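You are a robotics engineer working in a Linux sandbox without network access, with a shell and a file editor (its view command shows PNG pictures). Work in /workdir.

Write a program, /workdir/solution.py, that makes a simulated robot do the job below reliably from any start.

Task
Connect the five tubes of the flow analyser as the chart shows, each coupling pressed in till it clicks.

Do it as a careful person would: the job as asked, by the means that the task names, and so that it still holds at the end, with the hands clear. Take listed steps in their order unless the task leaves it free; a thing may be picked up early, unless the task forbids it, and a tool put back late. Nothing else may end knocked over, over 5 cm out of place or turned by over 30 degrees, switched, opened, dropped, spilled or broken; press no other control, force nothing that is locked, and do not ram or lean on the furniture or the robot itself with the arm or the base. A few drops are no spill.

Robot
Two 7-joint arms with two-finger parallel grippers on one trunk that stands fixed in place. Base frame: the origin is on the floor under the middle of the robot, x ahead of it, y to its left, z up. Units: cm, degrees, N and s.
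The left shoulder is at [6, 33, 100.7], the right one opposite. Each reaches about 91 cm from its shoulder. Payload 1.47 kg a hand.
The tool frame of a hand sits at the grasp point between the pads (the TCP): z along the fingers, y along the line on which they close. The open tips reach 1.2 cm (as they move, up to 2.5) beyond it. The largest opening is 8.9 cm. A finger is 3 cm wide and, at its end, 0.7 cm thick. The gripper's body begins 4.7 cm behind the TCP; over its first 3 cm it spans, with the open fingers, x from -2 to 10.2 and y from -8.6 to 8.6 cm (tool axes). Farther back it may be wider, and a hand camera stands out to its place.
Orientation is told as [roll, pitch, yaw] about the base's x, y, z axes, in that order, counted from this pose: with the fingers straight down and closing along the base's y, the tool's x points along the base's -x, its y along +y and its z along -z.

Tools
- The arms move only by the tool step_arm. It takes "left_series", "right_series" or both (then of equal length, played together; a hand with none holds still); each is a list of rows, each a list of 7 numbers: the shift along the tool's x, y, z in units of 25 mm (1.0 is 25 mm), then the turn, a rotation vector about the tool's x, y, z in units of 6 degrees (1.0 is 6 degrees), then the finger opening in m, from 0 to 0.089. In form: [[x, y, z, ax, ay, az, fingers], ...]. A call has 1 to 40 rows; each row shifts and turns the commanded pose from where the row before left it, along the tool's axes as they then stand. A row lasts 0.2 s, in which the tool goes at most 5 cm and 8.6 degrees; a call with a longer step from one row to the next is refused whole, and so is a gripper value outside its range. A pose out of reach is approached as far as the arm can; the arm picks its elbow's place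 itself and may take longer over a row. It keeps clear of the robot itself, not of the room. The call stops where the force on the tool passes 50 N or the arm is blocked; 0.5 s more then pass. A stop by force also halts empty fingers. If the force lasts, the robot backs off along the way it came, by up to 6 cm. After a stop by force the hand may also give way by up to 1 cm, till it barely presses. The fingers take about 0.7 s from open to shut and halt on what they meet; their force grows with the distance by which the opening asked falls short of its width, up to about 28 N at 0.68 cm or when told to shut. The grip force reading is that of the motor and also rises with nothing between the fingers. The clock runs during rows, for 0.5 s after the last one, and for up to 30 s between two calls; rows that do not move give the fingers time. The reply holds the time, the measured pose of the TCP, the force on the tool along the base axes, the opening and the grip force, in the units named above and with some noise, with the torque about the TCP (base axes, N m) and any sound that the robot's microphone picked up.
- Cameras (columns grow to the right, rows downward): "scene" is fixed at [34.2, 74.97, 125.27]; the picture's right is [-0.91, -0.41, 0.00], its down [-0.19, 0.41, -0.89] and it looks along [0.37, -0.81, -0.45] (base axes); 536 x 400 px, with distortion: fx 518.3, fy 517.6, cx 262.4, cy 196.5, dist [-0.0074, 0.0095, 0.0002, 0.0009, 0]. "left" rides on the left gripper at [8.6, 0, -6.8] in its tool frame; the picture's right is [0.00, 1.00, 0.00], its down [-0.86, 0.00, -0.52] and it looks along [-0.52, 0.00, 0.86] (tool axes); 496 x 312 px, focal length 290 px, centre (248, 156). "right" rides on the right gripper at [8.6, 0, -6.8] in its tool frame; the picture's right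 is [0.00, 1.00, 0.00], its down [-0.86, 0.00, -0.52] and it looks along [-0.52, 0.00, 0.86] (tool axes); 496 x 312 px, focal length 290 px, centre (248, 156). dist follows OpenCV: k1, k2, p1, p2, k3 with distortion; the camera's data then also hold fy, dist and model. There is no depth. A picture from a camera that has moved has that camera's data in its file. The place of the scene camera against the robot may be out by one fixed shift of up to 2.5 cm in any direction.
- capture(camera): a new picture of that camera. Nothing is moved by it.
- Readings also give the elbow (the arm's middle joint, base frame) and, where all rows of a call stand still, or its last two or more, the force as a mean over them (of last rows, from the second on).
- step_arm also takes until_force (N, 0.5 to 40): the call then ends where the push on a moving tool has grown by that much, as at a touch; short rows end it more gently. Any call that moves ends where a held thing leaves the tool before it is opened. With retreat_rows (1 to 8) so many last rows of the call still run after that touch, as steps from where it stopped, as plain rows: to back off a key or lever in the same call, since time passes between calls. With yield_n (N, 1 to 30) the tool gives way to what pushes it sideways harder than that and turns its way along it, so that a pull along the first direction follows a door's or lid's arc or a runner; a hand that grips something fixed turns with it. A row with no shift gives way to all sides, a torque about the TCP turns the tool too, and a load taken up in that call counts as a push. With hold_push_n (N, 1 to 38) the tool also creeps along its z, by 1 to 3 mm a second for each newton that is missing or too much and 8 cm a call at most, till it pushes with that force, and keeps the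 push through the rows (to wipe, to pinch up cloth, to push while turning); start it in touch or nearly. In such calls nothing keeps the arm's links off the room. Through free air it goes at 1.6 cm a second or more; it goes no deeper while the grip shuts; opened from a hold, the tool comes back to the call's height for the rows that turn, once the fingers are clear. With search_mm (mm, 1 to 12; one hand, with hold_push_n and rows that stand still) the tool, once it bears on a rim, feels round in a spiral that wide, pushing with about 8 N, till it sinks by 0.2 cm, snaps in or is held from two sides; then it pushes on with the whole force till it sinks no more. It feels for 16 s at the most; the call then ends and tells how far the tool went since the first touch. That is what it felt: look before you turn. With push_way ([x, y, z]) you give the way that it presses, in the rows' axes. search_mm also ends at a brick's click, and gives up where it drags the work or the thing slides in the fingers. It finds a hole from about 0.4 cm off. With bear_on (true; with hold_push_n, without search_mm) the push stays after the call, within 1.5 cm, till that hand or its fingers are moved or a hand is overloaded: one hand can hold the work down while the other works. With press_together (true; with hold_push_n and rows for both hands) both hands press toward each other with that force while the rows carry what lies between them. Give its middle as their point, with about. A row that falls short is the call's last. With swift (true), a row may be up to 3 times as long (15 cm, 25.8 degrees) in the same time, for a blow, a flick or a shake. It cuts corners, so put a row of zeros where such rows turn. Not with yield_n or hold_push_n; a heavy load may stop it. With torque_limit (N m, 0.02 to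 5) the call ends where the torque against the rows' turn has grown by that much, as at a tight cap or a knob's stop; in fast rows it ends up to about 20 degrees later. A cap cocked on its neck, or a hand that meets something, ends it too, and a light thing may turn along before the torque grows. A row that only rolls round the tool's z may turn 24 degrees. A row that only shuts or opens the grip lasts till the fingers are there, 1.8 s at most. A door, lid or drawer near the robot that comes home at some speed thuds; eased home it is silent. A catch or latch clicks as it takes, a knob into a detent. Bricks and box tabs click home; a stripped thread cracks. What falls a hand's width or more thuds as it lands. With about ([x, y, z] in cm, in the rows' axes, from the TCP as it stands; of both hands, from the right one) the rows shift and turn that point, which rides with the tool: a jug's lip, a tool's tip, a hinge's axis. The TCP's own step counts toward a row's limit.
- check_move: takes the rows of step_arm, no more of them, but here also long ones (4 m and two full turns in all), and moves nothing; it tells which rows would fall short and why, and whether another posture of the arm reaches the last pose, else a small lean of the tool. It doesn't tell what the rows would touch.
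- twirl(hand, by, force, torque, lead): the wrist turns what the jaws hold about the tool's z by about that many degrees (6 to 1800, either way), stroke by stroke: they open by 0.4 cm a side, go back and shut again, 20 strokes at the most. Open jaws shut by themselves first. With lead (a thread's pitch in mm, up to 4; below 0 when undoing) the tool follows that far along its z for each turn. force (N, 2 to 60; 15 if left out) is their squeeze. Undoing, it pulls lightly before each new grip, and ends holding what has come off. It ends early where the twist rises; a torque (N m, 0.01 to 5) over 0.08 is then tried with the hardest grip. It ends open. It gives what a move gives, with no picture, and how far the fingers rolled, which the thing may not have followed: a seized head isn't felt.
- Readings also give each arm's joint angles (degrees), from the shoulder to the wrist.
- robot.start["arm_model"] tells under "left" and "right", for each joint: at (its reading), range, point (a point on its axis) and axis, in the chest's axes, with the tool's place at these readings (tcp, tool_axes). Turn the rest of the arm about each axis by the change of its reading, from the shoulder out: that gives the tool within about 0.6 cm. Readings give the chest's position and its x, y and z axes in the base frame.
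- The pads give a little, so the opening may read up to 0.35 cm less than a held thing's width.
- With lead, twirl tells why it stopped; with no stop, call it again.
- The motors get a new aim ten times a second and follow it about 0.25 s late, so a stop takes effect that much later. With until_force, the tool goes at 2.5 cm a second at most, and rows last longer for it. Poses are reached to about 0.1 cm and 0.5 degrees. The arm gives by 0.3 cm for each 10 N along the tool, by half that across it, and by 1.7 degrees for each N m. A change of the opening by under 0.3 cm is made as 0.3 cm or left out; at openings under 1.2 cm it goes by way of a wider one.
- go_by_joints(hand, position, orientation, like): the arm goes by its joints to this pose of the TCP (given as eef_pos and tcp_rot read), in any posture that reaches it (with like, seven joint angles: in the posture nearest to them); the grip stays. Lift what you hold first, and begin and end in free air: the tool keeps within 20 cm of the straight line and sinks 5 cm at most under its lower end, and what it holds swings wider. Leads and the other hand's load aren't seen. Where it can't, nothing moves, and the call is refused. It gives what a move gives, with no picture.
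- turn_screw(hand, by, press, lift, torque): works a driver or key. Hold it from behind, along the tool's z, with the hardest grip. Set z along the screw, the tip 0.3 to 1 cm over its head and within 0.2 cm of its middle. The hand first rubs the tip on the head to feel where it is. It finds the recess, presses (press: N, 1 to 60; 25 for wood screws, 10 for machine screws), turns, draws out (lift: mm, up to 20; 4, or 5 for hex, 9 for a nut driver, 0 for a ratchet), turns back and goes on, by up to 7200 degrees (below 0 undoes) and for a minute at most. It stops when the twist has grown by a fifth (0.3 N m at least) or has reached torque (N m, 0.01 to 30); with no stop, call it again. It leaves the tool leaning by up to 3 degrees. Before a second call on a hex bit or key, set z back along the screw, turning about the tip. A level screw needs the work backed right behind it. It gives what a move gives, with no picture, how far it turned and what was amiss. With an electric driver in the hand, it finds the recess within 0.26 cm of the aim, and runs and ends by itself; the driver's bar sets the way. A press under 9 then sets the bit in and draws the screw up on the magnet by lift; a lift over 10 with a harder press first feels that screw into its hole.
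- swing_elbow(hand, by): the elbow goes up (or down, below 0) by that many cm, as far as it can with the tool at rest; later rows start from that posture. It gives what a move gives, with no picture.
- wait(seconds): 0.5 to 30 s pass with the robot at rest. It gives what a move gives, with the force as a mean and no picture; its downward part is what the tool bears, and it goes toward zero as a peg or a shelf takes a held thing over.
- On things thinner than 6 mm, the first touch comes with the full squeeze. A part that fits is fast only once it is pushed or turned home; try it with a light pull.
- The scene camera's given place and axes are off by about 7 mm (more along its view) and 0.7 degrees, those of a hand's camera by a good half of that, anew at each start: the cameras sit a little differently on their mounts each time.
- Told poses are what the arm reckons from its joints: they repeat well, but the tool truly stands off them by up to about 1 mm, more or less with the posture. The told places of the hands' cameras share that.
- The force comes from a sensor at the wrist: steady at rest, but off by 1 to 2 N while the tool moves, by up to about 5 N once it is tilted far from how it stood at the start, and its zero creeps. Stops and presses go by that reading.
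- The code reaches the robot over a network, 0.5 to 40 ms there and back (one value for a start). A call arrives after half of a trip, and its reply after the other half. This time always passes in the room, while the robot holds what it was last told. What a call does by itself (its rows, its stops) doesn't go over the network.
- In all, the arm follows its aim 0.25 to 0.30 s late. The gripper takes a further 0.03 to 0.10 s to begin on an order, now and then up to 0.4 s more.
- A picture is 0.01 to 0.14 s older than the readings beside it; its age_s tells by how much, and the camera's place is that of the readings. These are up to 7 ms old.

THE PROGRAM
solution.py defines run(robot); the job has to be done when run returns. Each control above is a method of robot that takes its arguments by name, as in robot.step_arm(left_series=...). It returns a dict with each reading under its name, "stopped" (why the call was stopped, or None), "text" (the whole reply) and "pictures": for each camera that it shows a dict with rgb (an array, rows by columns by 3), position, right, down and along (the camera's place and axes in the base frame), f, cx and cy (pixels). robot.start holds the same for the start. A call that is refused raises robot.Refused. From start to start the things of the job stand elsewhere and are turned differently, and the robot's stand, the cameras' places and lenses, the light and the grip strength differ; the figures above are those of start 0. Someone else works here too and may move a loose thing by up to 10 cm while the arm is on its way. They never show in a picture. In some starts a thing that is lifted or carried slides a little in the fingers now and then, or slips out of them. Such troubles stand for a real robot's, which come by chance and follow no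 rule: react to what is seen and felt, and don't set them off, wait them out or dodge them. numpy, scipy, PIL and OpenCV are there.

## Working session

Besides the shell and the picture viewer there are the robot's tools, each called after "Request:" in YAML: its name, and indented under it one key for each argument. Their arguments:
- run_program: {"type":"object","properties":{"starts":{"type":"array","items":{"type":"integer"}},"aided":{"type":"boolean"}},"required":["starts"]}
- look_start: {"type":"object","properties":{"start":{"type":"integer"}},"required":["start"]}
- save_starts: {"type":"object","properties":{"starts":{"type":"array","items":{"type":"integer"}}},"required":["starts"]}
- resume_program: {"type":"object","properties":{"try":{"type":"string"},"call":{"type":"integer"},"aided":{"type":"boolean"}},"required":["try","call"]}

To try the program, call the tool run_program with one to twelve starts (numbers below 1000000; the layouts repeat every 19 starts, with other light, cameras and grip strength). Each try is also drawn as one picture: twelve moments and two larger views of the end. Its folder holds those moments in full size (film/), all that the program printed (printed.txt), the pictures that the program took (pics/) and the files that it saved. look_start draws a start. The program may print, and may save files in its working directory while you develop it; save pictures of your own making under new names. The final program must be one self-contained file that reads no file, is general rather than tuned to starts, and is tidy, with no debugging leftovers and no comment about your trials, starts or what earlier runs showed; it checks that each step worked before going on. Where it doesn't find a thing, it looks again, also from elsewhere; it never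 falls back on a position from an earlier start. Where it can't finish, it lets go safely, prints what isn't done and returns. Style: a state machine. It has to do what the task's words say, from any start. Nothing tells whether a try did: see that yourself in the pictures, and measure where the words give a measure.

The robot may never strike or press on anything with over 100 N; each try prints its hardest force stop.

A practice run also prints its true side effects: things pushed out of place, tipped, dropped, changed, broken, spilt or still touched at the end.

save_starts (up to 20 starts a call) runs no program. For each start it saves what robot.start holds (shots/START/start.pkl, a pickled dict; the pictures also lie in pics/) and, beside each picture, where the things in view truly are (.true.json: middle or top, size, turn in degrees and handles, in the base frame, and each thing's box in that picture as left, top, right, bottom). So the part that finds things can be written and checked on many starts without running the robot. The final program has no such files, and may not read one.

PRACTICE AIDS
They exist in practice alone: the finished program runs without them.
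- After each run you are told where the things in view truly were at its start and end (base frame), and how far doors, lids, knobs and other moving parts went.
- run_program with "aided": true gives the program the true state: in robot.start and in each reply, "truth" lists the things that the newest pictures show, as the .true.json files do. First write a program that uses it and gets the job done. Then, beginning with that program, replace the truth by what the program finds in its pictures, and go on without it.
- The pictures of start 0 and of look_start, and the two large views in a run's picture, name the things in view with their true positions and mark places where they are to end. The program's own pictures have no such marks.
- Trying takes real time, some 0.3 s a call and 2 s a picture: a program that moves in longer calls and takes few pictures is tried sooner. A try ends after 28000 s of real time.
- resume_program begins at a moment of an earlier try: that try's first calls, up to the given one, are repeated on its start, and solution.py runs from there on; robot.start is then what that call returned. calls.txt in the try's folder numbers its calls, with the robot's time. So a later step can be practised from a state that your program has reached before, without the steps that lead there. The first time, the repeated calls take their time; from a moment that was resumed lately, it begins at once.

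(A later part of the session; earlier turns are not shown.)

```bash
cd /workdir; cat src/30_rig.py src/40_view.py
```

```text
# ---------------------------------------------------------------- moving

class Rig:
    """The robot: its readings, and moves that are checked against the room, the other arm and loose things."""

    MARGIN, LEAST_MARGIN = 3.5, 1.5
    # A start and a stop spread over one swing of a hanging tube leave it at rest.
    EASING = np.array([0.1, 0.2, 0.2, 0.2, 0.2, 0.1])

    def __init__(self, robot):
        self.robot, self.state = robot, robot.start
        chest = np.array(self.state["chest position"])
        self.arms = {h: Arm(self.state["arm_model"][h], chest, self.state["chest axes"]) for h in HANDS}
        self.asked = {h: min(8.9, self.width(h)) for h in HANDS}
        self.cameras = {h: Camera(h) for h in HANDS}
        self.random = np.random.default_rng(0)
        self.room = Room()
        self.room.put("trunk", [-20, -13, -100], [11, 13, 25], chest)
        self.loops = self.loose = np.zeros((0, 4))

    def pose(self, hand):
        return np.array(self.state[hand + "_eef_pos"]), frame_from_angles(self.state[hand + "_tcp_rot"])

    def joints(self, hand, count=1):
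        return np.tile(np.radians(self.state[hand + "_joint angles"]), (count, 1))

    def width(self, hand):
        return self.state[hand + "_gripper_width"]

    def heard(self, sound):
        return sound in str(self.state.get("heard"))

    def balls(self, hand, q=None, opening=None):
        return self.arms[hand].balls(self.joints(hand) if q is None else q, self.asked[hand] if opening is None else opening)

    def room_gaps(self, hand, q, opening=None):
        return self.room.gaps(*self.balls(hand, q, opening))

    def link_gap(self, hand, q):
        """For each posture, the room that the arm has behind its hand."""
        centres, radii = self.balls(hand, q)
        count = len(Arm.LINK_RADII)
        return self.room.gaps(centres[:, :count], radii[:count]).min(axis=1)

    def loops_gap(self, balls):
        return gap_between(balls, (self.loops[:, :3], self.loops[:, 3]))

    def gaps(self, hand, q):
        """For each posture, its distance from each box of the room, from the other arm and, last, from loose things."""
        balls = self.balls(hand, q)
        return np.column_stack([self.room.gaps(*balls), gap_between(balls, self.balls(OTHER[hand])),
                                gap_between(balls, (self.loose[:, :3], self.loose[:, 3])) + 2])

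    def look(self, hand):
        picture = self.robot.capture(camera=hand)["pictures"][hand]
        return View(picture, self.cameras[hand], self.pose(hand), self.width(hand))

    def still_rows(self, hand, count, **options):
        self.state = self.robot.step_arm(**{hand + "_series": [[0] * 6 + [self.asked[hand] / 100]] * count}, **options)

    def fingers(self, hand, opening):
        if opening != self.asked[hand]:
            self.asked[hand] = opening
            self.still_rows(hand, 2)

    def shut(self, hand):
        """Shuts a hand that should be empty; if something is between its fingers, draws back from that first."""
        for _ in range(3):
            self.fingers(hand, 0)
            if self.width(hand) < 0.12:
                break
            self.empty(hand)

    def let_go(self, hand, opening, distance=9.0):
        """Opens the hand and draws it clear; if a tube holds it back, it goes back and tries another way."""
        self.fingers(hand, opening)
        start = self.pose(hand)
        for attempt in range(4):
            if self.withdraw(hand, distance, 0.3 * attempt):
                break
            self.glide({hand: between(start, self.pose(hand), 0.4)}, step=1.0, until_force=5)
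        if not Arm.plain(self.joints(hand))[0]:
            self.tip_down(hand, 1.2)

    def empty(self, hand):
        """Lets go, and then opens wide with the fingers down, so that nothing stays hanging on them."""
        self.let_go(hand, 3.5)
        self.fingers(hand, 7)
        self.tip_down(hand, 0.3)

    def glide(self, goals, rolls=None, step=3.0, turn=0.13, eased=False, **options):
        """Moves the hands in straight lines to their goals, in steps of this size. Tells whether they got there."""
        starts, rolls = {h: self.pose(h) for h in goals}, {**dict.fromkeys(HANDS, 0.0), **(rolls or {})}
        spans = [max(norm(goal[0] - starts[h][0]) / step,
                     (norm(turn_between(starts[h][1], goal[1] @ about(UP, -rolls[h]))) + abs(rolls[h])) / turn)
                 for h, goal in goals.items()]
        count, done = max(1, int(np.ceil(max(spans)))), 0.0
        for steps in np.array_split(np.full(count, 1 / count), (count + 34) // 35):
            shares = done + np.cumsum([0, *np.convolve(steps, self.EASING if eased else 1)])
            done = shares[-1]
            if not self.play({h: [between(starts[h], goal, share, rolls[h]) for share in shares] for h, goal in goals.items()},
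                             **options):
                return False
        return all(self.is_at(h, goal) for h, goal in goals.items())

    def play(self, ways, **options):
        """Moves each hand from the first of its poses through the others. Tells whether nothing stopped it."""
        series = {}
        for hand, poses in ways.items():
            pos, frame = map(np.array, zip(*poses))
            to_tool = np.swapaxes(frame[:-1], 1, 2)
            shift = apply(to_tool, np.diff(pos, axis=0)) / 2.5
            spin = apply(to_tool, turn_between(frame[:-1], frame[1:])) / np.radians(6)
            series[hand + "_series"] = np.insert(np.hstack([shift, spin]), 6, self.asked[hand] / 100, axis=1).tolist()
        self.state = self.robot.step_arm(**series, **options)
        return not (self.state["stopped"] or "out of reach" in self.state["text"])

    def is_at(self, hand, goal):
        pos, frame = self.pose(hand)
        return norm(pos - goal[0]) < 0.7 and norm(turn_between(frame, goal[1])) < 0.06

    def glides(self, hand, goals, roll=0.0, count=8, alone=True, start=None):
        """The postures along straight moves to these goals, from here or from the postures start, and a cost for each.

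        The cost is infinite if the way isn't clear. The other arm counts only if this one moves alone.
        """
        arm = self.arms[hand]
        way, made = arm.follow(self.joints(hand, len(goals[0])) if start is None else start, goals, count, roll)
        cost, heeded = np.full(len(made), np.inf), np.s_[:, :-1 if alone else -2]
        if made.any():
            now = self.gaps(hand, self.joints(hand))[heeded]
            gaps = self.gaps(hand, way[made].reshape(-1, 7))[heeded].reshape(made.sum(), count, -1)
            clear = (gaps > np.minimum(self.LEAST_MARGIN, now - 0.3)).all(axis=(1, 2))
            strain = arm.strain(way[made])
            tight = np.maximum(0, self.MARGIN - gaps[:, count // 2:].min(axis=(1, 2)))
            cost[made] = np.where(clear, 4 * strain[:, -1] + 2 * strain.max(axis=1) + tight, np.inf)
        return way, cost

    def withdraw(self, hand, distance, veer):
        """Draws the hand back by up to this distance, along its fingers or veering off them. Tells whether nothing held it."""
        pos, frame = self.pose(hand)
        aside = heading(np.array(self.random.uniform(-np.pi, np.pi)))
        wanted = distance * frame @ unit(veer * aside - UP)
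        shifts = (wanted + self.random.normal(0, 0.2 * distance, (60, 3))) * self.random.uniform(0.3, 1, (60, 1))
        shifts[0], rolls = wanted, self.random.normal(0, veer, 60)
        goals = pos + shifts, frame @ about(UP, rolls)
        cost = self.glides(hand, goals, rolls, count=4)[1] + norm(shifts - wanted)
        if cost.min() == np.inf:
            return True
        self.glide({hand: pick(goals, cost.argmin())}, step=0.5, turn=0.05, until_force=4)
        return not self.state["stopped"]

    def tip_down(self, hand, most):
        """Tips the fingers to within this angle of straight down, and so that the wrist isn't bent back."""
        pos, frame = self.pose(hand)
        shifts = self.random.normal(0, 3, (100, 3))
        goals = tipped_down((pos + shifts, np.tile(frame, (100, 1, 1))), self.random.uniform(0.3, most, 100))
        way, cost = self.glides(hand, goals, count=5)
        cost += 0.3 * norm(shifts) + 20 * ~Arm.plain(way[:, -1])
        if cost.min() < np.inf:
            self.glide({hand: pick(goals, cost.argmin())})

    def reach(self, hand, pos, frame, cost):
        """Takes the hand through free air to the best of these poses. Tells whether it could."""
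        q, index = self.arms[hand].postures(pos, frame)
        gap = self.gaps(hand, q).min(axis=1)
        total = cost[index] + 4 * self.arms[hand].strain(q) + 0.4 * norm(q - self.joints(hand))
        total += 0.3 * np.maximum(0, self.MARGIN + 4 - gap)
        fit = (gap > self.MARGIN) & Arm.plain(q)
        return any(self.travel(hand, q[i]) for i in [i for i in np.argsort(total) if fit[i]][:6])

    def line_up(self, hand, poses, distance, rate):
        """Takes the hand to this distance behind the best of these poses. Gives the index of that pose, or None.

        rate gives the costs of postures, from them and from the index of the pose that each reaches.
        """
        arm = self.arms[hand]
        q, index = arm.postures(*poses)
        if not len(q):
            return None
        way, made = arm.follow(q, backed(pick(poses, index), distance), 2)
        fit = made & Arm.plain(way[:, -1]) & (self.gaps(hand, way[:, -1]).min(axis=1) > self.LEAST_MARGIN)
        cost = np.where(fit, rate(q, index), np.inf)
        return next((index[i] for i in np.argsort(cost)[:5] if cost[i] < np.inf and self.travel(hand, way[i, -1])), None)

    def route(self, hand, goal, anchor, leash):
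        """Postures that lead to the goal clear of everything, with the tool within leash of the anchor; or None."""
        arm, start = self.arms[hand], self.joints(hand)[0]
        needed = np.minimum(self.MARGIN, self.gaps(hand, np.array([start, goal])).min(axis=0) - 0.15)

        def clear(a, b):
            way = np.linspace(a, b, 3 + int(np.abs(b - a) @ [14, 14, 10, 10, 6, 6, 3]))
            return norm(arm.forward(way)[0] - anchor).max() < leash and (self.gaps(hand, way) > needed).all()

        if clear(start, goal):
            return [goal]
        ahead, behind = [], []
        for spread in (0.15, 0.3, 0.5, 0.8):
            vias = start + self.random.uniform(0, 1, (150, 1)) * (goal - start)
            vias = np.clip(vias + self.random.normal(0, spread, vias.shape), arm.low + 0.1, arm.high - 0.1)
            vias = vias[(self.gaps(hand, vias) > needed + 1).all(axis=1) & Arm.plain(vias)]
            vias = vias[norm(arm.forward(vias)[0] - anchor) < leash]
            for via in sorted(vias, key=lambda v: norm(v - start) + norm(v - goal))[:50]:
                first, second = clear(start, via), clear(via, goal)
                if first and second:
                    return [via, goal]
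                ahead += [via] * int(first)
                behind += [via] * int(second)
        pairs = sorted(itertools.product(ahead, behind), key=lambda pair: norm(pair[0] - pair[1]))
        return next(([a, b, goal] for a, b in pairs[:100] if clear(a, b)), None)

    def travel(self, hand, goal, anchor=0.0, leash=np.inf):
        """Takes the arm to this posture by its joints. Tells whether there was a way."""
        way = self.route(hand, goal, anchor, leash)
        return way is not None and all(self.swing(hand, q) for q in way)

    def swing(self, hand, goal, depth=0):
        """One straight move of the joints, halved where the tool would sweep too wide or the robot declines."""
        start = self.joints(hand)[0]
        pos, frame, _, _ = self.arms[hand].forward(np.linspace(start, goal, 13))
        sag = min(pos[0, 2], pos[-1, 2]) - pos[:, 2].min()
        if depth == 3 or (segment_distance(pos, pos[0], pos[-1]).max() < 12 and sag < 3):
            try:
                self.state = self.robot.go_by_joints(hand=hand, position=pos[-1].tolist(), like=np.degrees(goal).tolist(),
                                                     orientation=angles_from_frame(frame[-1]).tolist())
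            except self.robot.Refused:
                if depth == 3:
                    return False
            else:
                if self.state["stopped"]:
                    raise Setback(f"the {hand} arm was stopped on its way")
                return True
        return all(self.swing(hand, q, depth + 1) for q in ((start + goal) / 2, goal))

    def look_from(self, hand, eye, target, scatter=4.0):
        """A view of the target from near this eye, or None."""
        count = 120
        shifts = self.random.normal(0, scatter, (count, 3)) * self.random.uniform(0, 1.5, (count, 1))
        swings = self.random.normal(0, 0.4, count)
        poses = camera_pose(eye + shifts, target, heading(swings) + 0.3 * UP)
        return self.look(hand) if self.reach(hand, *poses, norm(shifts) / 2 + np.abs(swings)) else None

    def look_round(self, hand, target, distance, earlier):
        """A view of the target from this distance and from another side than the earlier views, or None."""
        count = 200
        rise = self.random.uniform(0.05, 0.9, count)[:, None]
        sides = bearing(self.arms[hand].shoulder - target) + self.random.uniform(-1.1, 1.1, count)
        ways = np.cos(rise) * heading(sides) + np.sin(rise) * UP
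        eyes = target + distance * ways
        cost = np.zeros(count)
        before = [unit(view.eye - target) for view in earlier]
        for way in before:
            cost += 25 * np.maximum(0, 0.6 - norm(ways - way))
        if len(before) > 1:
            cost += 10 * np.maximum(0, 0.3 - np.abs(ways @ unit(np.cross(*before[-2:]))))
        centres, radii = self.balls(OTHER[hand])
        sight = np.linspace(target + 4 * ways, eyes, 10, axis=1)
        cost += 3 * np.maximum(0, 3 - gap_between((sight, np.zeros(10)), (centres[0], radii)))
        past_fingers = 0.25 * self.random.choice([-1, 1], (count, 1)) * heading(sides + np.pi / 2) - 0.05 * UP
        return self.look(hand) if self.reach(hand, *camera_pose(eyes, target + distance * past_fingers, UP), cost) else None

    def park(self, hand):
        """Takes the hand out of the way, high up beside the robot's chest."""
        home = self.arms[hand].shoulder + [36, -4 * SIDE[hand], 10]
        if norm(self.pose(hand)[0] - home) > 8:
            shifts = self.random.normal(0, 3, (60, 3))
            frames = frame_from(self.random.normal(0, 0.2, (60, 3)) + [0.7, 0, -0.7], UP)
            if not self.reach(hand, home + shifts, frames, norm(shifts) / 2):
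                raise Setback(f"the {hand} hand can't get out of the way")

# ---------------------------------------------------------------- pictures

HUES = {"red": (-20, 12), "orange": (12, 34), "yellow": (34, 70), "green": (100, 175), "blue": (219, 255)}


class Camera:
    """What has been learnt of a hand's camera: its colour cast, and how it sits on its mount (shift, turn)."""

    def __init__(self, hand):
        self.hand, self.gains, self.mount = hand, None, np.zeros(6)

    def balanced(self, rgb):
        rgb = rgb.astype(np.float32)
        if self.gains is None:
            grey = rgb[(rgb.min(axis=2) > 40) & (rgb.max(axis=2) < 245)]
            self.gains = 120 / np.median(grey) / np.median(grey / grey.mean(axis=1, keepdims=True), axis=0)
        return (rgb * self.gains / 255).astype(np.float32)


class View:
    """One picture of a hand's camera, with its place and its colours sorted."""

    def __init__(self, picture, camera, tool, opening):
        self.camera, self.tool, self.opening = camera, tool, opening
        self.told_eye = tool[0] + tool[1] @ CAMERA_AT
        axes = np.column_stack([picture["right"], picture["down"], picture["along"]])
        self.told_axes = Rotation.from_matrix(axes).as_matrix()
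        self.focal, self.centre = picture["f"], np.array([picture["cx"], picture["cy"]]) - 0.5
        self.rgb = camera.balanced(picture["rgb"])
        self.grey = self.rgb.mean(axis=2)
        self.size = np.array(self.grey.shape[::-1])
        self.hue, self.saturation, self.chroma = self.tints(0.6)
        vivid = (self.saturation > 0.22) & (self.chroma > 0.075)
        vivid &= self.chroma > 0.45 * cv2.dilate(self.chroma, np.ones((3, 3)))
        self.masks = {c: vivid & (self.hue >= low) & (self.hue < high) for c, (low, high) in HUES.items()}
        red, yellow = (cv2.dilate(cv2.erode(self.masks[c].astype(np.uint8), np.ones((2, 2))), np.ones((7, 7)))
                       for c in ("red", "yellow"))
        self.masks["orange"] &= red & yellow == 0
        self.vivid = np.any(list(self.masks.values()), axis=0)
        self.cache = {}
        self.settle()
        self.fingers = self.finger_mask().astype(np.float32)

    def tints(self, blur):
        """Maps of hue (in degrees, from -60), saturation and chroma."""
        hue, saturation, value = cv2.split(cv2.cvtColor(cv2.GaussianBlur(self.rgb, (0, 0), blur), cv2.COLOR_RGB2HSV))
        return (hue + 60) % 360 - 60, saturation, saturation * value

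    def settle(self):
        """Takes over the camera's present calibration."""
        self.eye = self.told_eye + self.told_axes @ self.camera.mount[:3]
        self.axes = self.told_axes @ rotation(self.camera.mount[3:])

    def project(self, points):
        local = (points - self.eye) @ self.axes
        depth = np.maximum(local[..., 2], 1e-3)
        return local[..., :2] / depth[..., None] * self.focal + self.centre, depth

    def rays(self, pixels):
        flat = (np.asarray(pixels, float) - self.centre) / self.focal
        return np.concatenate([flat, np.ones_like(flat[..., :1])], axis=-1) @ self.axes.T

    def on_level(self, pixels, level):
        rays = self.rays(pixels)
        return self.eye + rays * ((level - self.eye[2]) / np.minimum(rays[..., 2], -1e-3))[..., None]

    def shows(self, pixels):
        return ((pixels > 1) & (pixels < self.size - 2)).all(axis=-1)

    @staticmethod
    def sample(image, pixels):
        flat = pixels.reshape(-1, 2)
        return ndimage.map_coordinates(image, flat.T[::-1], order=1, mode="nearest").reshape(pixels.shape[:-1])

    def ridges(self, colour):
        """Maps of the depth inside this colour's mask, of nearness to its middle line, and of where it could hide."""
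        if colour not in self.cache:
            mask = self.masks[colour].astype(np.uint8)
            inside = cv2.distanceTransform(mask, cv2.DIST_L2, 5)
            smooth = cv2.GaussianBlur(inside, (0, 0), 1.1)
            middle = smooth / np.maximum(cv2.dilate(smooth, np.ones((5, 5))), 0.3)
            covered = cv2.dilate((self.vivid & (mask == 0)).astype(np.uint8), np.ones((3, 3)))
            self.cache[colour] = cv2.dilate(inside, np.ones((3, 3))), middle, np.maximum(covered, self.fingers)
        return self.cache[colour]

    def edges(self, colour):
        """A map of how far each pixel lies outside the things of this colour, below 0 inside them, even in deep shade."""
        if ("edges", colour) not in self.cache:
            (hue, saturation, chroma), (low, high) = self.tints(1.2), HUES[colour]
            shaded = (hue >= low - 6) & (hue < high + 6) & (saturation > 0.36) & (chroma > 0.022) & (chroma < 0.12)
            shaded &= chroma > 0.4 * cv2.dilate(chroma, np.ones((5, 5)))
            mask = self.masks[colour] | shaded
            peak = cv2.dilate(self.chroma * mask, np.ones((5, 5)))
            fringe = (peak > 0) & (self.chroma > 0.5 * peak) & (self.hue >= low - 6) & (self.hue < high + 6) & ~self.vivid
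            mask = (mask | fringe).astype(np.uint8)
            inside, outside = (cv2.distanceTransform(m, cv2.DIST_L2, 5) for m in (mask, 1 - mask))
            self.cache["edges", colour] = cv2.GaussianBlur(np.minimum(outside, 99) - inside + mask - 0.5, (0, 0), 0.7)
        return self.cache["edges", colour]

    def blind(self, colour):
        """A map of where a thing of this colour could hide: behind a gripper, or behind a thing of another colour."""
        if ("blind", colour) not in self.cache:
            dark = cv2.morphologyEx(((self.grey < 0.2) & (self.saturation < 0.3)).astype(np.uint8), cv2.MORPH_OPEN, np.ones((7, 7)))
            others = cv2.dilate(dark | self.vivid & ~self.masks[colour], np.ones((3, 3))) * (self.edges(colour) > -1)
            self.cache["blind", colour] = np.maximum(others, self.fingers)
        return self.cache["blind", colour]

    def tint(self, colour):
        """A map of the saturation of whatever has about this colour."""
        low, high = HUES[colour]
        return self.saturation * (self.hue > low - 10) * (self.hue < high + 10) * np.minimum(1, self.chroma / 0.025)

    def finger_mask(self, margin=0.35):
        """The pixels that the hand's own fingers hide."""
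        mask, pad = np.zeros(self.grey.shape, np.uint8), self.opening / 2
        knuckle = 5.2 + 0.45 * self.opening
        parts = [((FINGER_TIP, pad + 0.65), (1.3, pad + 0.65)), ((1.4, pad + 1.4), (-1.5, pad + 1.6)),
                 ((-1.2, pad + 2.2), (-4.0, knuckle))]
        for side, part in itertools.product((-1, 1), parts):
            corners = [(x * (1.5 + margin), side * y, z + margin)
                       for z, outer in part for x in (-1, 1) for y in (pad - margin, outer + margin)]
            pixels, _ = self.project(self.tool[0] + np.array(corners) @ self.tool[1].T)
            cv2.fillConvexPoly(mask, cv2.convexHull(np.clip(pixels, -2000, 2000).astype(np.int32)), 1)
        return (mask > 0) & (cv2.dilate((self.grey < 0.27).astype(np.uint8), np.ones((5, 5))) > 0)
```

```bash
cd /workdir; cat src/45_analyser.py src/50_tubes.py
```

```text
# ---------------------------------------------------------------- the analyser

def dark_spots(view, level):
    """The pixels at which the view shows a small dark spot on a plain bright ground at this level."""
    scale, low, high = 8, np.array([40.0, -60.0]), np.array([95.0, 50.0])
    x, y = np.meshgrid(*(np.arange(a, b, 1 / scale) for a, b in zip(low, high)), indexing="ij")
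    pixels = view.project(np.stack([x, y, np.full_like(x, level)], axis=-1))[0].astype(np.float32)
    flat = cv2.GaussianBlur(cv2.remap(view.grey, pixels, None, cv2.INTER_LINEAR), (0, 0), 0.9)
    ring = cv2.circle(np.zeros((15, 15), np.uint8), (7, 7), 7, 1, 1)
    dimmest, brightest = cv2.erode(flat, ring), cv2.dilate(flat, ring)
    peaks = (flat == cv2.erode(flat, np.ones((9, 9)))) & (dimmest > 0.45)
    peaks &= (dimmest - flat > 0.07) & (dimmest - flat > 0.6 * (brightest - dimmest))
    spots = []
    for row, column in np.argwhere(peaks[6:-6, 6:-6]) + 6:
        near = np.s_[row - 5:row + 6, column - 5:column + 6]
        weight = np.maximum(0, 0.7 * dimmest[row, column] + 0.3 * flat[row, column] - flat[near])
        spots.append((pixels[near] * weight[..., None]).sum(axis=(0, 1)) / weight.sum())
    spots = np.array(spots, float).reshape(-1, 2)
    return spots[view.sample(view.chroma, spots) < 0.12]


def rows_of_ten(marks, shortest, longest):
    """Rows of ten evenly spaced places, left to right, on which six or more of these level marks lie.

    Gives for each row its places and the index of the mark at each place, or -1.
    """
    rows = {}
    for a, b in itertools.permutations(marks, 2):
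        step = b - a
        if not (shortest < norm(step) < longest and -step[1] > 0.8 * norm(step)):
            continue
        for tolerance in (0.15, 0.1, 0.07):
            places = np.round((marks - a) @ step / (step @ step))
            near = norm(marks - a - places[:, None] * step) < tolerance * norm(step)
            near = np.flatnonzero(near & (np.abs(places) < 10))
            if len(set(places[near])) < 2:
                break
            step, a = np.polyfit(places[near], marks[near], 1)
        at = dict(zip(places[near], near))
        for first in range(-9, 1):
            index = tuple(at.get(first + k, -1) for k in range(10))
            if index.count(-1) <= 4:
                rows[index] = a + (first + np.arange(10))[:, None] * step
    return [(places, np.array(index)) for index, places in rows.items()]


def scaled_row(view, places, pitch):
    """The middle and the turn of a row with this pitch that the view shows at these places."""
    step = places[1] - places[0]
    return view.eye + (places.mean(axis=0) - view.eye) * pitch / norm(step), wrap(bearing(step) + np.pi / 2)


def find_analyser(view):
    """The analyser as this view shows it: a row of ten ports with the blue band behind it. None if it doesn't."""
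    level = view.eye[2] - 40
    blue = (view.rgb[..., 2] - view.rgb[..., 0] > 0.06).astype(float)
    band = np.array([[u, v, 0] for u in (4.2, 4.8, 5.4) for v in np.linspace(-19.5, 19.5, 118)])
    best, found = 0.0, None
    for places, index in rows_of_ten(view.on_level(dark_spots(view, level), level), 3, 5):
        analyser = Analyser(*scaled_row(view, places, PORT_PITCH))
        pixels, _ = view.project(analyser.to_base(band))
        share = view.sample(blue, pixels).mean()
        score = share + 0.01 * (index >= 0).sum()
        if view.shows(pixels).all() and share > 0.25 and score > best:
            best, found = score, analyser
    return found


def read_chart(view):
    """The ports of each colour, read off the chart's row of dots, and that row's middle and turn. None if unclear."""
    radius = 0.62 * view.focal / 36
    ring = 2.0 * radius * heading(np.linspace(0, 2 * np.pi, 24, endpoint=False))[:, :2]
    pixels, colours = [], []
    for colour, mask in view.masks.items():
        inside = cv2.GaussianBlur(cv2.distanceTransform(mask.astype(np.uint8), cv2.DIST_L2, 5), (0, 0), 1.0)
        peaks = np.argwhere((inside == cv2.dilate(inside, np.ones((9, 9)))) & (inside > 0.45 * radius))[:, ::-1]
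        for pixel in peaks[view.sample(mask.astype(float), peaks[:, None] + ring).mean(axis=1) < 0.25]:
            pixels.append(pixel)
            colours.append(colour)
    if len(pixels) < 10:
        return None
    for places, index in rows_of_ten(view.on_level(np.array(pixels), view.eye[2] - 25), 2.5, 5.5):
        ports = {c: tuple(k for k in range(10) if index[k] >= 0 and colours[index[k]] == c) for c in COLOURS}
        if all(len(pair) == 2 for pair in ports.values()):
            return (ports, *scaled_row(view, places, CHART_PITCH))
    return None


def finger_tip_pixel(views):
    """Where one camera's views with shut fingers show the near edge of their tips, or None."""
    dark = np.max([v.grey for v in views], axis=0) < 0.3
    _, labels = cv2.connectedComponents(cv2.morphologyEx(dark.astype(np.uint8), cv2.MORPH_CLOSE, np.ones((1, 9))))
    fingers = (labels == labels[-30, labels.shape[1] // 2]) & (labels > 0)
    rows = np.flatnonzero(fingers.sum(axis=1) > 18)
    if not len(rows) or fingers[rows[0] + 3:rows[0] + 9].sum(axis=1).max() > 50:
        return None
    return np.array([np.nonzero(fingers[rows[0] + 3:rows[0] + 9])[1].mean(), rows[0] - 0.5])


class Analyser:
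    """Where the analyser stands. Its ports also serve as the marks by which the cameras are calibrated."""

    def __init__(self, middle, turn):
        self.middle, self.turn = middle, turn

    @property
    def axes(self):
        return rotation([0, 0, self.turn])

    def to_base(self, local):
        return self.middle + np.asarray(local, float) @ self.axes.T

    def to_local(self, points):
        return (points - self.middle) @ self.axes

    def furnish(self, room):
        for name, (low, high) in FIXTURES.items():
            room.put(name, low, high, self.middle, self.axes)

    def sightings(self, view, gate):
        """The numbers of the ports that the view shows, and their pixels."""
        spots = dark_spots(view, self.middle[2])
        if not len(spots):
            return np.zeros(0, int), spots
        apart = norm(self.to_base(PORTS)[:, None] - view.on_level(spots, self.middle[2]))
        seen = np.flatnonzero(apart.min(axis=1) < gate)
        return seen, spots[apart.argmin(axis=1)[seen]]

    def offset(self, view):
        """How far off their known places the view shows the ports."""
        seen, pixels = self.sightings(view, 0.7)
        if len(seen) < 2:
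            return np.zeros(3)
        return np.median(view.on_level(pixels, self.middle[2]) - self.to_base(PORTS[seen]), axis=0)

    def calibrate(self, views):
        """Fits the analyser's place and the cameras' mounts to the ports and finger tips in these views."""
        cameras = list(dict.fromkeys(v.camera for v in views))
        shut = [[v for v in views if v.camera is c and v.opening < 0.2] for c in cameras]
        tips = [(group[0], finger_tip_pixel(group)) for group in shut if len(group) > 1]
        tips = [(view, pixel) for view, pixel in tips if pixel is not None]
        spread = np.tile([0.3, 0.3, 0.3, 0.006, 0.006, 0.006], len(cameras))
        count = 4 + len(spread)

        def errors(x, sightings):
            self.middle, self.turn = x[:3], x[3]
            for camera, mount in zip(cameras, x[4:count].reshape(-1, 6)):
                camera.mount = mount
            out, ports = [x[4:count] / spread, x[count:] / 0.06], self.to_base(PORTS)
            for view, slack, (seen, pixels) in zip(views, x[count:].reshape(-1, 3), sightings):
                view.settle()
                out.append((view.project(ports[seen] + slack)[0] - pixels).ravel() / 0.3)
            for view, pixel in tips:
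                out.append((view.project(view.tool[0] + view.tool[1] @ [1.5, 0, FINGER_TIP - 0.05])[0] - pixel) / 1.2)
            return np.concatenate(out)

        x = np.concatenate([self.middle, [self.turn], *(c.mount for c in cameras), np.zeros(3 * len(views))])
        for gate in (1.6, 0.5):
            sightings = [self.sightings(view, gate) for view in views]
            x = least_squares(errors, x, args=(sightings,), loss="soft_l1", f_scale=2, x_scale="jac", max_nfev=20).x
            errors(x, sightings)


def hand_for(number):
    """The hand on the side of this port."""
    return "left" if PORTS[number, 1] > 0 else "right"


def put_chart(room, middle, turn):
    room.put("chart", *CHART_BOARD, middle, rotation([0, 0, turn]) @ rotation([0, CHART_LEAN, 0]))


# ---------------------------------------------------------------- tubes

def votes(view, colour, points, room):
    """For each point: up to 1 if the view shows the colour's middle line there, -1 if it shows none, 0 if it can't."""
    _, middle, covered = view.ridges(colour)
    pixels, _ = view.project(points)
    shown = view.shows(pixels)
    vote = np.zeros(shown.shape)
    vote[shown] = 2 * view.sample(middle, pixels[shown]) - 1
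    against = vote < 0
    excused = view.sample(covered, pixels[against]) > 0.3
    for name in ("case", "left rail", "right rail", "pump", "heater and cell"):
        excused |= room.hides(name, view.eye, points[against])
    vote[against] *= np.where(excused, 0.05, 1)
    return vote


def triangulate(views, colour, room, low, high):
    """Points between two corners at which the views agree on this colour, how thick it is there, and how sure."""
    found = [np.zeros((0, 5))]
    for view in views:
        pixels = np.argwhere(view.masks[colour] & (view.ridges(colour)[1] > 0.88))[:, ::-1]
        rays = unit(view.rays(pixels)) + 1e-9
        walls = np.array([low - view.eye, high - view.eye])[:, None] / rays
        near, far = np.maximum(5, walls.min(axis=0).max(axis=1)), walls.max(axis=0).min(axis=1)
        inside = np.flatnonzero(far > near + 1)
        keep = inside[np.unique(np.round(rays * far[:, None] / 0.25)[inside], axis=0, return_index=True)[1]]
        if not len(keep):
            continue
        steps = np.arange(0, (far - near)[keep].max(), 0.15)
        points = view.eye + rays[keep, None] * np.maximum(far[keep, None] - steps, near[keep, None])[..., None]
        score = -3.0 * (room.distances(points, ["case", "left rail", "right rail"]).min(-1) < -0.1)
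        for other in views:
            if norm(other.eye - view.eye) > 3:
                score += votes(other, colour, points, room)
        best = np.arange(len(keep)), (score - 0.015 * steps).argmax(axis=1)
        points, score = points[best][score[best] > 0.5], score[best][score[best] > 0.5]
        radii = []
        for other in views:
            at, depth = other.project(points)
            radius = (other.sample(other.ridges(colour)[0], at) - 0.5) * depth / other.focal
            radii.append(np.where(other.shows(at) & (radius > 0), radius, 0))
        found.append(np.column_stack([points, np.sort(radii, axis=0)[-2], score]))
    found = np.vstack(found)
    found = found[room.distances(found[:, :3], ["chart"])[:, 0] > 0.9]
    return found[:, :3], found[:, 3], found[:, 4]


def groups(points, link):
    """A label for each point, the same for points that steps no longer than link join."""
    return connected_components(sparse.csr_matrix(norm(points[:, None] - points) < link), directed=False)[1]


class Tube:
    """One tube as some views show it: points along it, points of its couplings, and its course with gaps bridged."""

    def __init__(self, views, colour, room, low, high):
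        self.colour = colour
        points, radii, score = triangulate(views, colour, room, low, high)
        sure = score > min(1.2, 0.7 * (len(views) - 1) - 0.1)
        points, thick = points[sure], radii[sure] > 0.5
        self.bodies = [body for body in self.clusters(self.thinned(points[thick]), 0.8) if len(body) >= 4][:2]
        self.body_points = np.vstack([np.zeros((0, 3)), *self.bodies])
        points = self.thinned(points)
        if self.bodies and len(points):
            points = points[cKDTree(self.body_points).query(points)[0] > 0.95]
        self.points = np.vstack([np.zeros((0, 3)), *(part for part in self.clusters(points, 0.8) if len(part) >= 4)])
        self.apart = norm(self.points[:, None] - self.points)
        self.along, self.course = self.apart, self.balls()[:, :3]
        if len(self.points):
            bridges = minimum_spanning_tree(self.apart).toarray()
            bridges[bridges > 6] = 0
            self.along = dijkstra(np.maximum(bridges, self.apart * (self.apart < 0.75)), directed=False)
            hidden = [np.linspace(*self.points[ends], int(bridges[tuple(ends)] / 0.3)) for ends in np.argwhere(bridges > 0.8)]
            self.course = np.vstack([self.course, *hidden])

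    @staticmethod
    def thinned(points):
        """The points that aren't strays, each drawn to the middle of its neighbours, about 0.3 cm apart."""
        near = norm(points[:, None] - points) < 0.5
        count = near.sum(axis=1)
        points = ((near @ points) / np.maximum(count, 1)[:, None])[count >= 3]
        return points[np.unique(np.round(points / 0.3), axis=0, return_index=True)[1]]

    @staticmethod
    def clusters(points, link):
        if not len(points):
            return []
        labels = groups(points, link)
        return sorted((points[labels == k] for k in set(labels)), key=len, reverse=True)

    def root(self, body):
        """The index of the point at which the tube leaves this coupling."""
        near = self.apart < 1.3
        lopsided = norm(near @ self.points / near.sum(axis=1)[:, None] - self.points)
        return np.argmin(np.abs(norm(self.points - body.mean(axis=0)) - SPIGOT_REACH) - 3 * lopsided)

    def spots(self):
        """The places by which the tube may be picked up."""
        everything = self.balls()
        for body in self.bodies:
            middle = body.mean(axis=0)
            distance = norm(everything[:, :3] - middle)
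            yield Spot(self.colour, middle, body, BODY_RADIUS, 0.0, everything[distance > 2.6], everything[distance.argmax(), :3])
        roots = [self.root(body) for body in self.bodies if len(self.points)]
        from_end, taken = self.along[roots].min(axis=0, initial=np.inf) + 0.3, []
        for index in np.argsort(np.abs(from_end - 5.5)):
            near = np.flatnonzero(self.apart[index] < 1.4)
            if from_end[index] > 1.7 and len(near) > 5 and not (self.apart[index, taken] < 0.9).any():
                taken.append(index)
                along = np.where(np.isfinite(self.along[index]), self.along[index], self.apart[index])
                rest = np.delete(everything, np.flatnonzero(along < 2.6), axis=0)
                piece = self.points[near[np.argsort(from_end[near])]]
                yield Spot(self.colour, self.points[index], piece, TUBE_RADIUS, from_end[index], rest, self.points[along.argmax()])

    def balls(self):
        return np.vstack([np.insert(self.points, 3, TUBE_RADIUS, axis=1), np.insert(self.body_points, 3, 0.7, axis=1)])

    def distance(self, place):
        """How far the tube stays from an upright coupling's axis at this place."""
        return segment_distance(self.course, place, place + 2 * UP).min(initial=np.inf)

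    def gap(self, points):
        """How far the tube stays from these points, seen from above; 0 if either is unknown."""
        apart = norm((self.course[:, None] - points)[..., :2])
        return apart.min() if apart.size else 0.0

    def rises_over(self, other):
        """For each place where this tube crosses the other one or nearly touches it, how much higher it lies there."""
        offset = self.course[:, None] - other.course
        weights = np.maximum(0, 1.2 - norm(offset[..., :2])) ** 2
        near = np.flatnonzero(weights.any(axis=1))
        labels = groups(self.course[near], 1.2) if len(near) else []
        places = [near[labels == k] for k in set(labels)]
        return [np.average(offset[at, :, 2], weights=weights[at]) for at in places if weights[at].sum() > 0.3]


class Spot:
    """A place by which a tube may be picked up: a short piece of the tube itself, or the body of one of its couplings."""

    def __init__(self, colour, point, piece, radius, from_end, rest, far_end):
        """piece has the points of what is to be gripped, from the side of the nearer end; rest has the tube's other balls."""
        self.colour, self.point, self.piece, self.radius, self.rest, self.far_end = colour, point, piece, radius, rest, far_end
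        self.is_body = radius == BODY_RADIUS
        self.opening, self.widest = (3.6, 3.3) if self.is_body else (1.7, 0.5)
        self.from_end = min(from_end, TUBE_LENGTH - 8)
        _, spread, axes = np.linalg.svd(piece - piece.mean(axis=0), full_matrices=False)
        self.tangent = axes[0] * np.copysign(1, axes[0] @ (piece[0] - point))
        self.stray = 0.0 if self.is_body else norm(spread[1:]) / np.sqrt(len(piece))


class Pinch:
    """A pose in which the finger tips can close on a spot."""

    def __init__(self, spot, point, pose, cost):
        self.spot, self.pose, self.cost = spot, pose, cost
        self.in_tool = (point - pose[0]) @ pose[1]

    @property
    def shallow(self):
        """Whether the finger tips only just reach past the spot, so that they have to feel for the ground."""
        return self.in_tool[2] > FINGER_TIP - 0.5

    def offset(self, view):
        """How far to the side of its known place the view shows the spot, or None if it doesn't show it there."""
        shifts = np.linspace(-1.2, 1.2, 49)
        pixels, _ = view.project(self.spot.piece + shifts[:, None, None] * self.pose[1][:, 1])
        score = view.sample(view.ridges(self.spot.colour)[1], pixels).mean(axis=1) - 0.1 * np.abs(shifts)
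        return shifts[score.argmax()] * self.pose[1][:, 1] if score.max() > 0.4 else None

    def hold(self, hand):
        """The tube as it hangs from this pinch. An end that is too short for another hand to take doesn't count."""
        way, length = np.copysign(1, self.spot.tangent @ self.pose[1][:, 0]) * X, self.spot.from_end
        ends = [(way, length), (UP if self.spot.is_body else -way, TUBE_LENGTH - length)]
        return Hold(hand, self.spot.colour, self.in_tool, sorted((end for end in ends if end[1] > 3.5), key=lambda end: end[1]))


def pinch_frames(tangent):
    """Tool frames whose fingers close across this tangent, and a cost for each."""
    side, yaw, pitch, roll = np.array([
        turns for turns in itertools.product((1, -1), (0, -0.4, 0.4, -0.8, 0.8), (0, -0.25, 0.25, -0.55, 0.55, -0.85, 0.85),
                                             (0, -0.16, 0.16, -0.45, 0.45)) if abs(turns[1]) < 0.5 or abs(turns[2]) > 0.5]).T
    slope = np.arctan2(tangent[2], norm(tangent[:2]))
    costs = 6 * yaw ** 2 + 1.5 * np.abs(roll) + 0.8 * np.abs(pitch) + 1.5 * (pitch + side * slope) ** 2
    upright = frame_from(-UP, heading(bearing(tangent) + yaw) * side[:, None])
    return upright @ about(X, roll) @ about(Y, pitch), costs


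def pinches(spot, clutter, room, arms):
    """The pinches at this spot that the hand has room for, with a cost: low near an end and with nothing else in them.

    clutter holds the points and radii of all other tubes.
    """
    if spot.stray > 0.3 or abs(spot.tangent[2]) > 0.85 and not spot.is_body:
        return []
    point, balls = spot.point.copy(), hand_balls(spot.opening)
    above_ground = room.distances(point, GROUNDS).min() - spot.radius
    flat = above_ground < 0.26 and room.distances(point - (spot.radius + 0.3) * UP, GROUNDS).min() < 0
    if flat:
        point[2] -= above_ground
    frames, cost = pinch_frames(unit(spot.tangent * [1, 1, 0]) if spot.is_body else spot.tangent)
    awkward = np.min([arm.awkwardness(point - FINGER_TIP * frames[:, :, 2], frames) for arm in arms], axis=0)
    frames, cost, awkward = frames[awkward < 12], cost[awkward < 12], awkward[awkward < 12]
    depths = np.array([0.9, 0.7, 0.55, 0.4, 0.28, 0.17])
    lowest = -np.sign(np.round(frames[:, 2, 0], 2))[:, None] * frames[:, :, 0] * (above_ground < 0.8)
    pos = point - 1.1 * lowest[:, None] + (depths[:, None] - FINGER_TIP) * frames[:, None, :, 2]
    gaps = room.gaps(place_balls(balls, pos, frames[:, None]), balls[:, 3])
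    least = np.array([name == "table" or flat and name in GROUNDS for name in room.boxes]) * -0.42 + 0.3
    fits = (gaps > np.maximum(least, 0.1 if spot.is_body else -1)).all(axis=2)
    deepest = fits.argmax(axis=1)
    pos, gaps = pos[np.arange(len(pos)), deepest], gaps[np.arange(len(pos)), deepest]

    others = np.vstack([spot.rest, clutter])
    others = others[norm(others[:, :3] - point) < 9]
    crowding = (finger_gap(seen_from((pos, frames), others[:, :3]), spot.opening) - others[:, 3]).min(axis=1, initial=1.0)

    cost += 8 * np.maximum(0, 0.5 - crowding) + 4 * spot.stray + np.interp(depths[deepest], [0.17, 0.28, 0.9], [2, 0.7, 0])
    cost += 2 * np.maximum(0, 1 - np.delete(gaps, list(room.boxes).index("table"), axis=1).min(axis=1))
    cost += np.interp(spot.from_end, [2, 4, 5, 7, 10, 15, 30], [4, 2.5, 0, 0, 1.5, 3, 2]) + 0.2 * awkward
    return [Pinch(spot, point, (pos[k], frames[k]), cost[k]) for k in np.flatnonzero(fits.any(axis=1) & (crowding > -0.5))]
```

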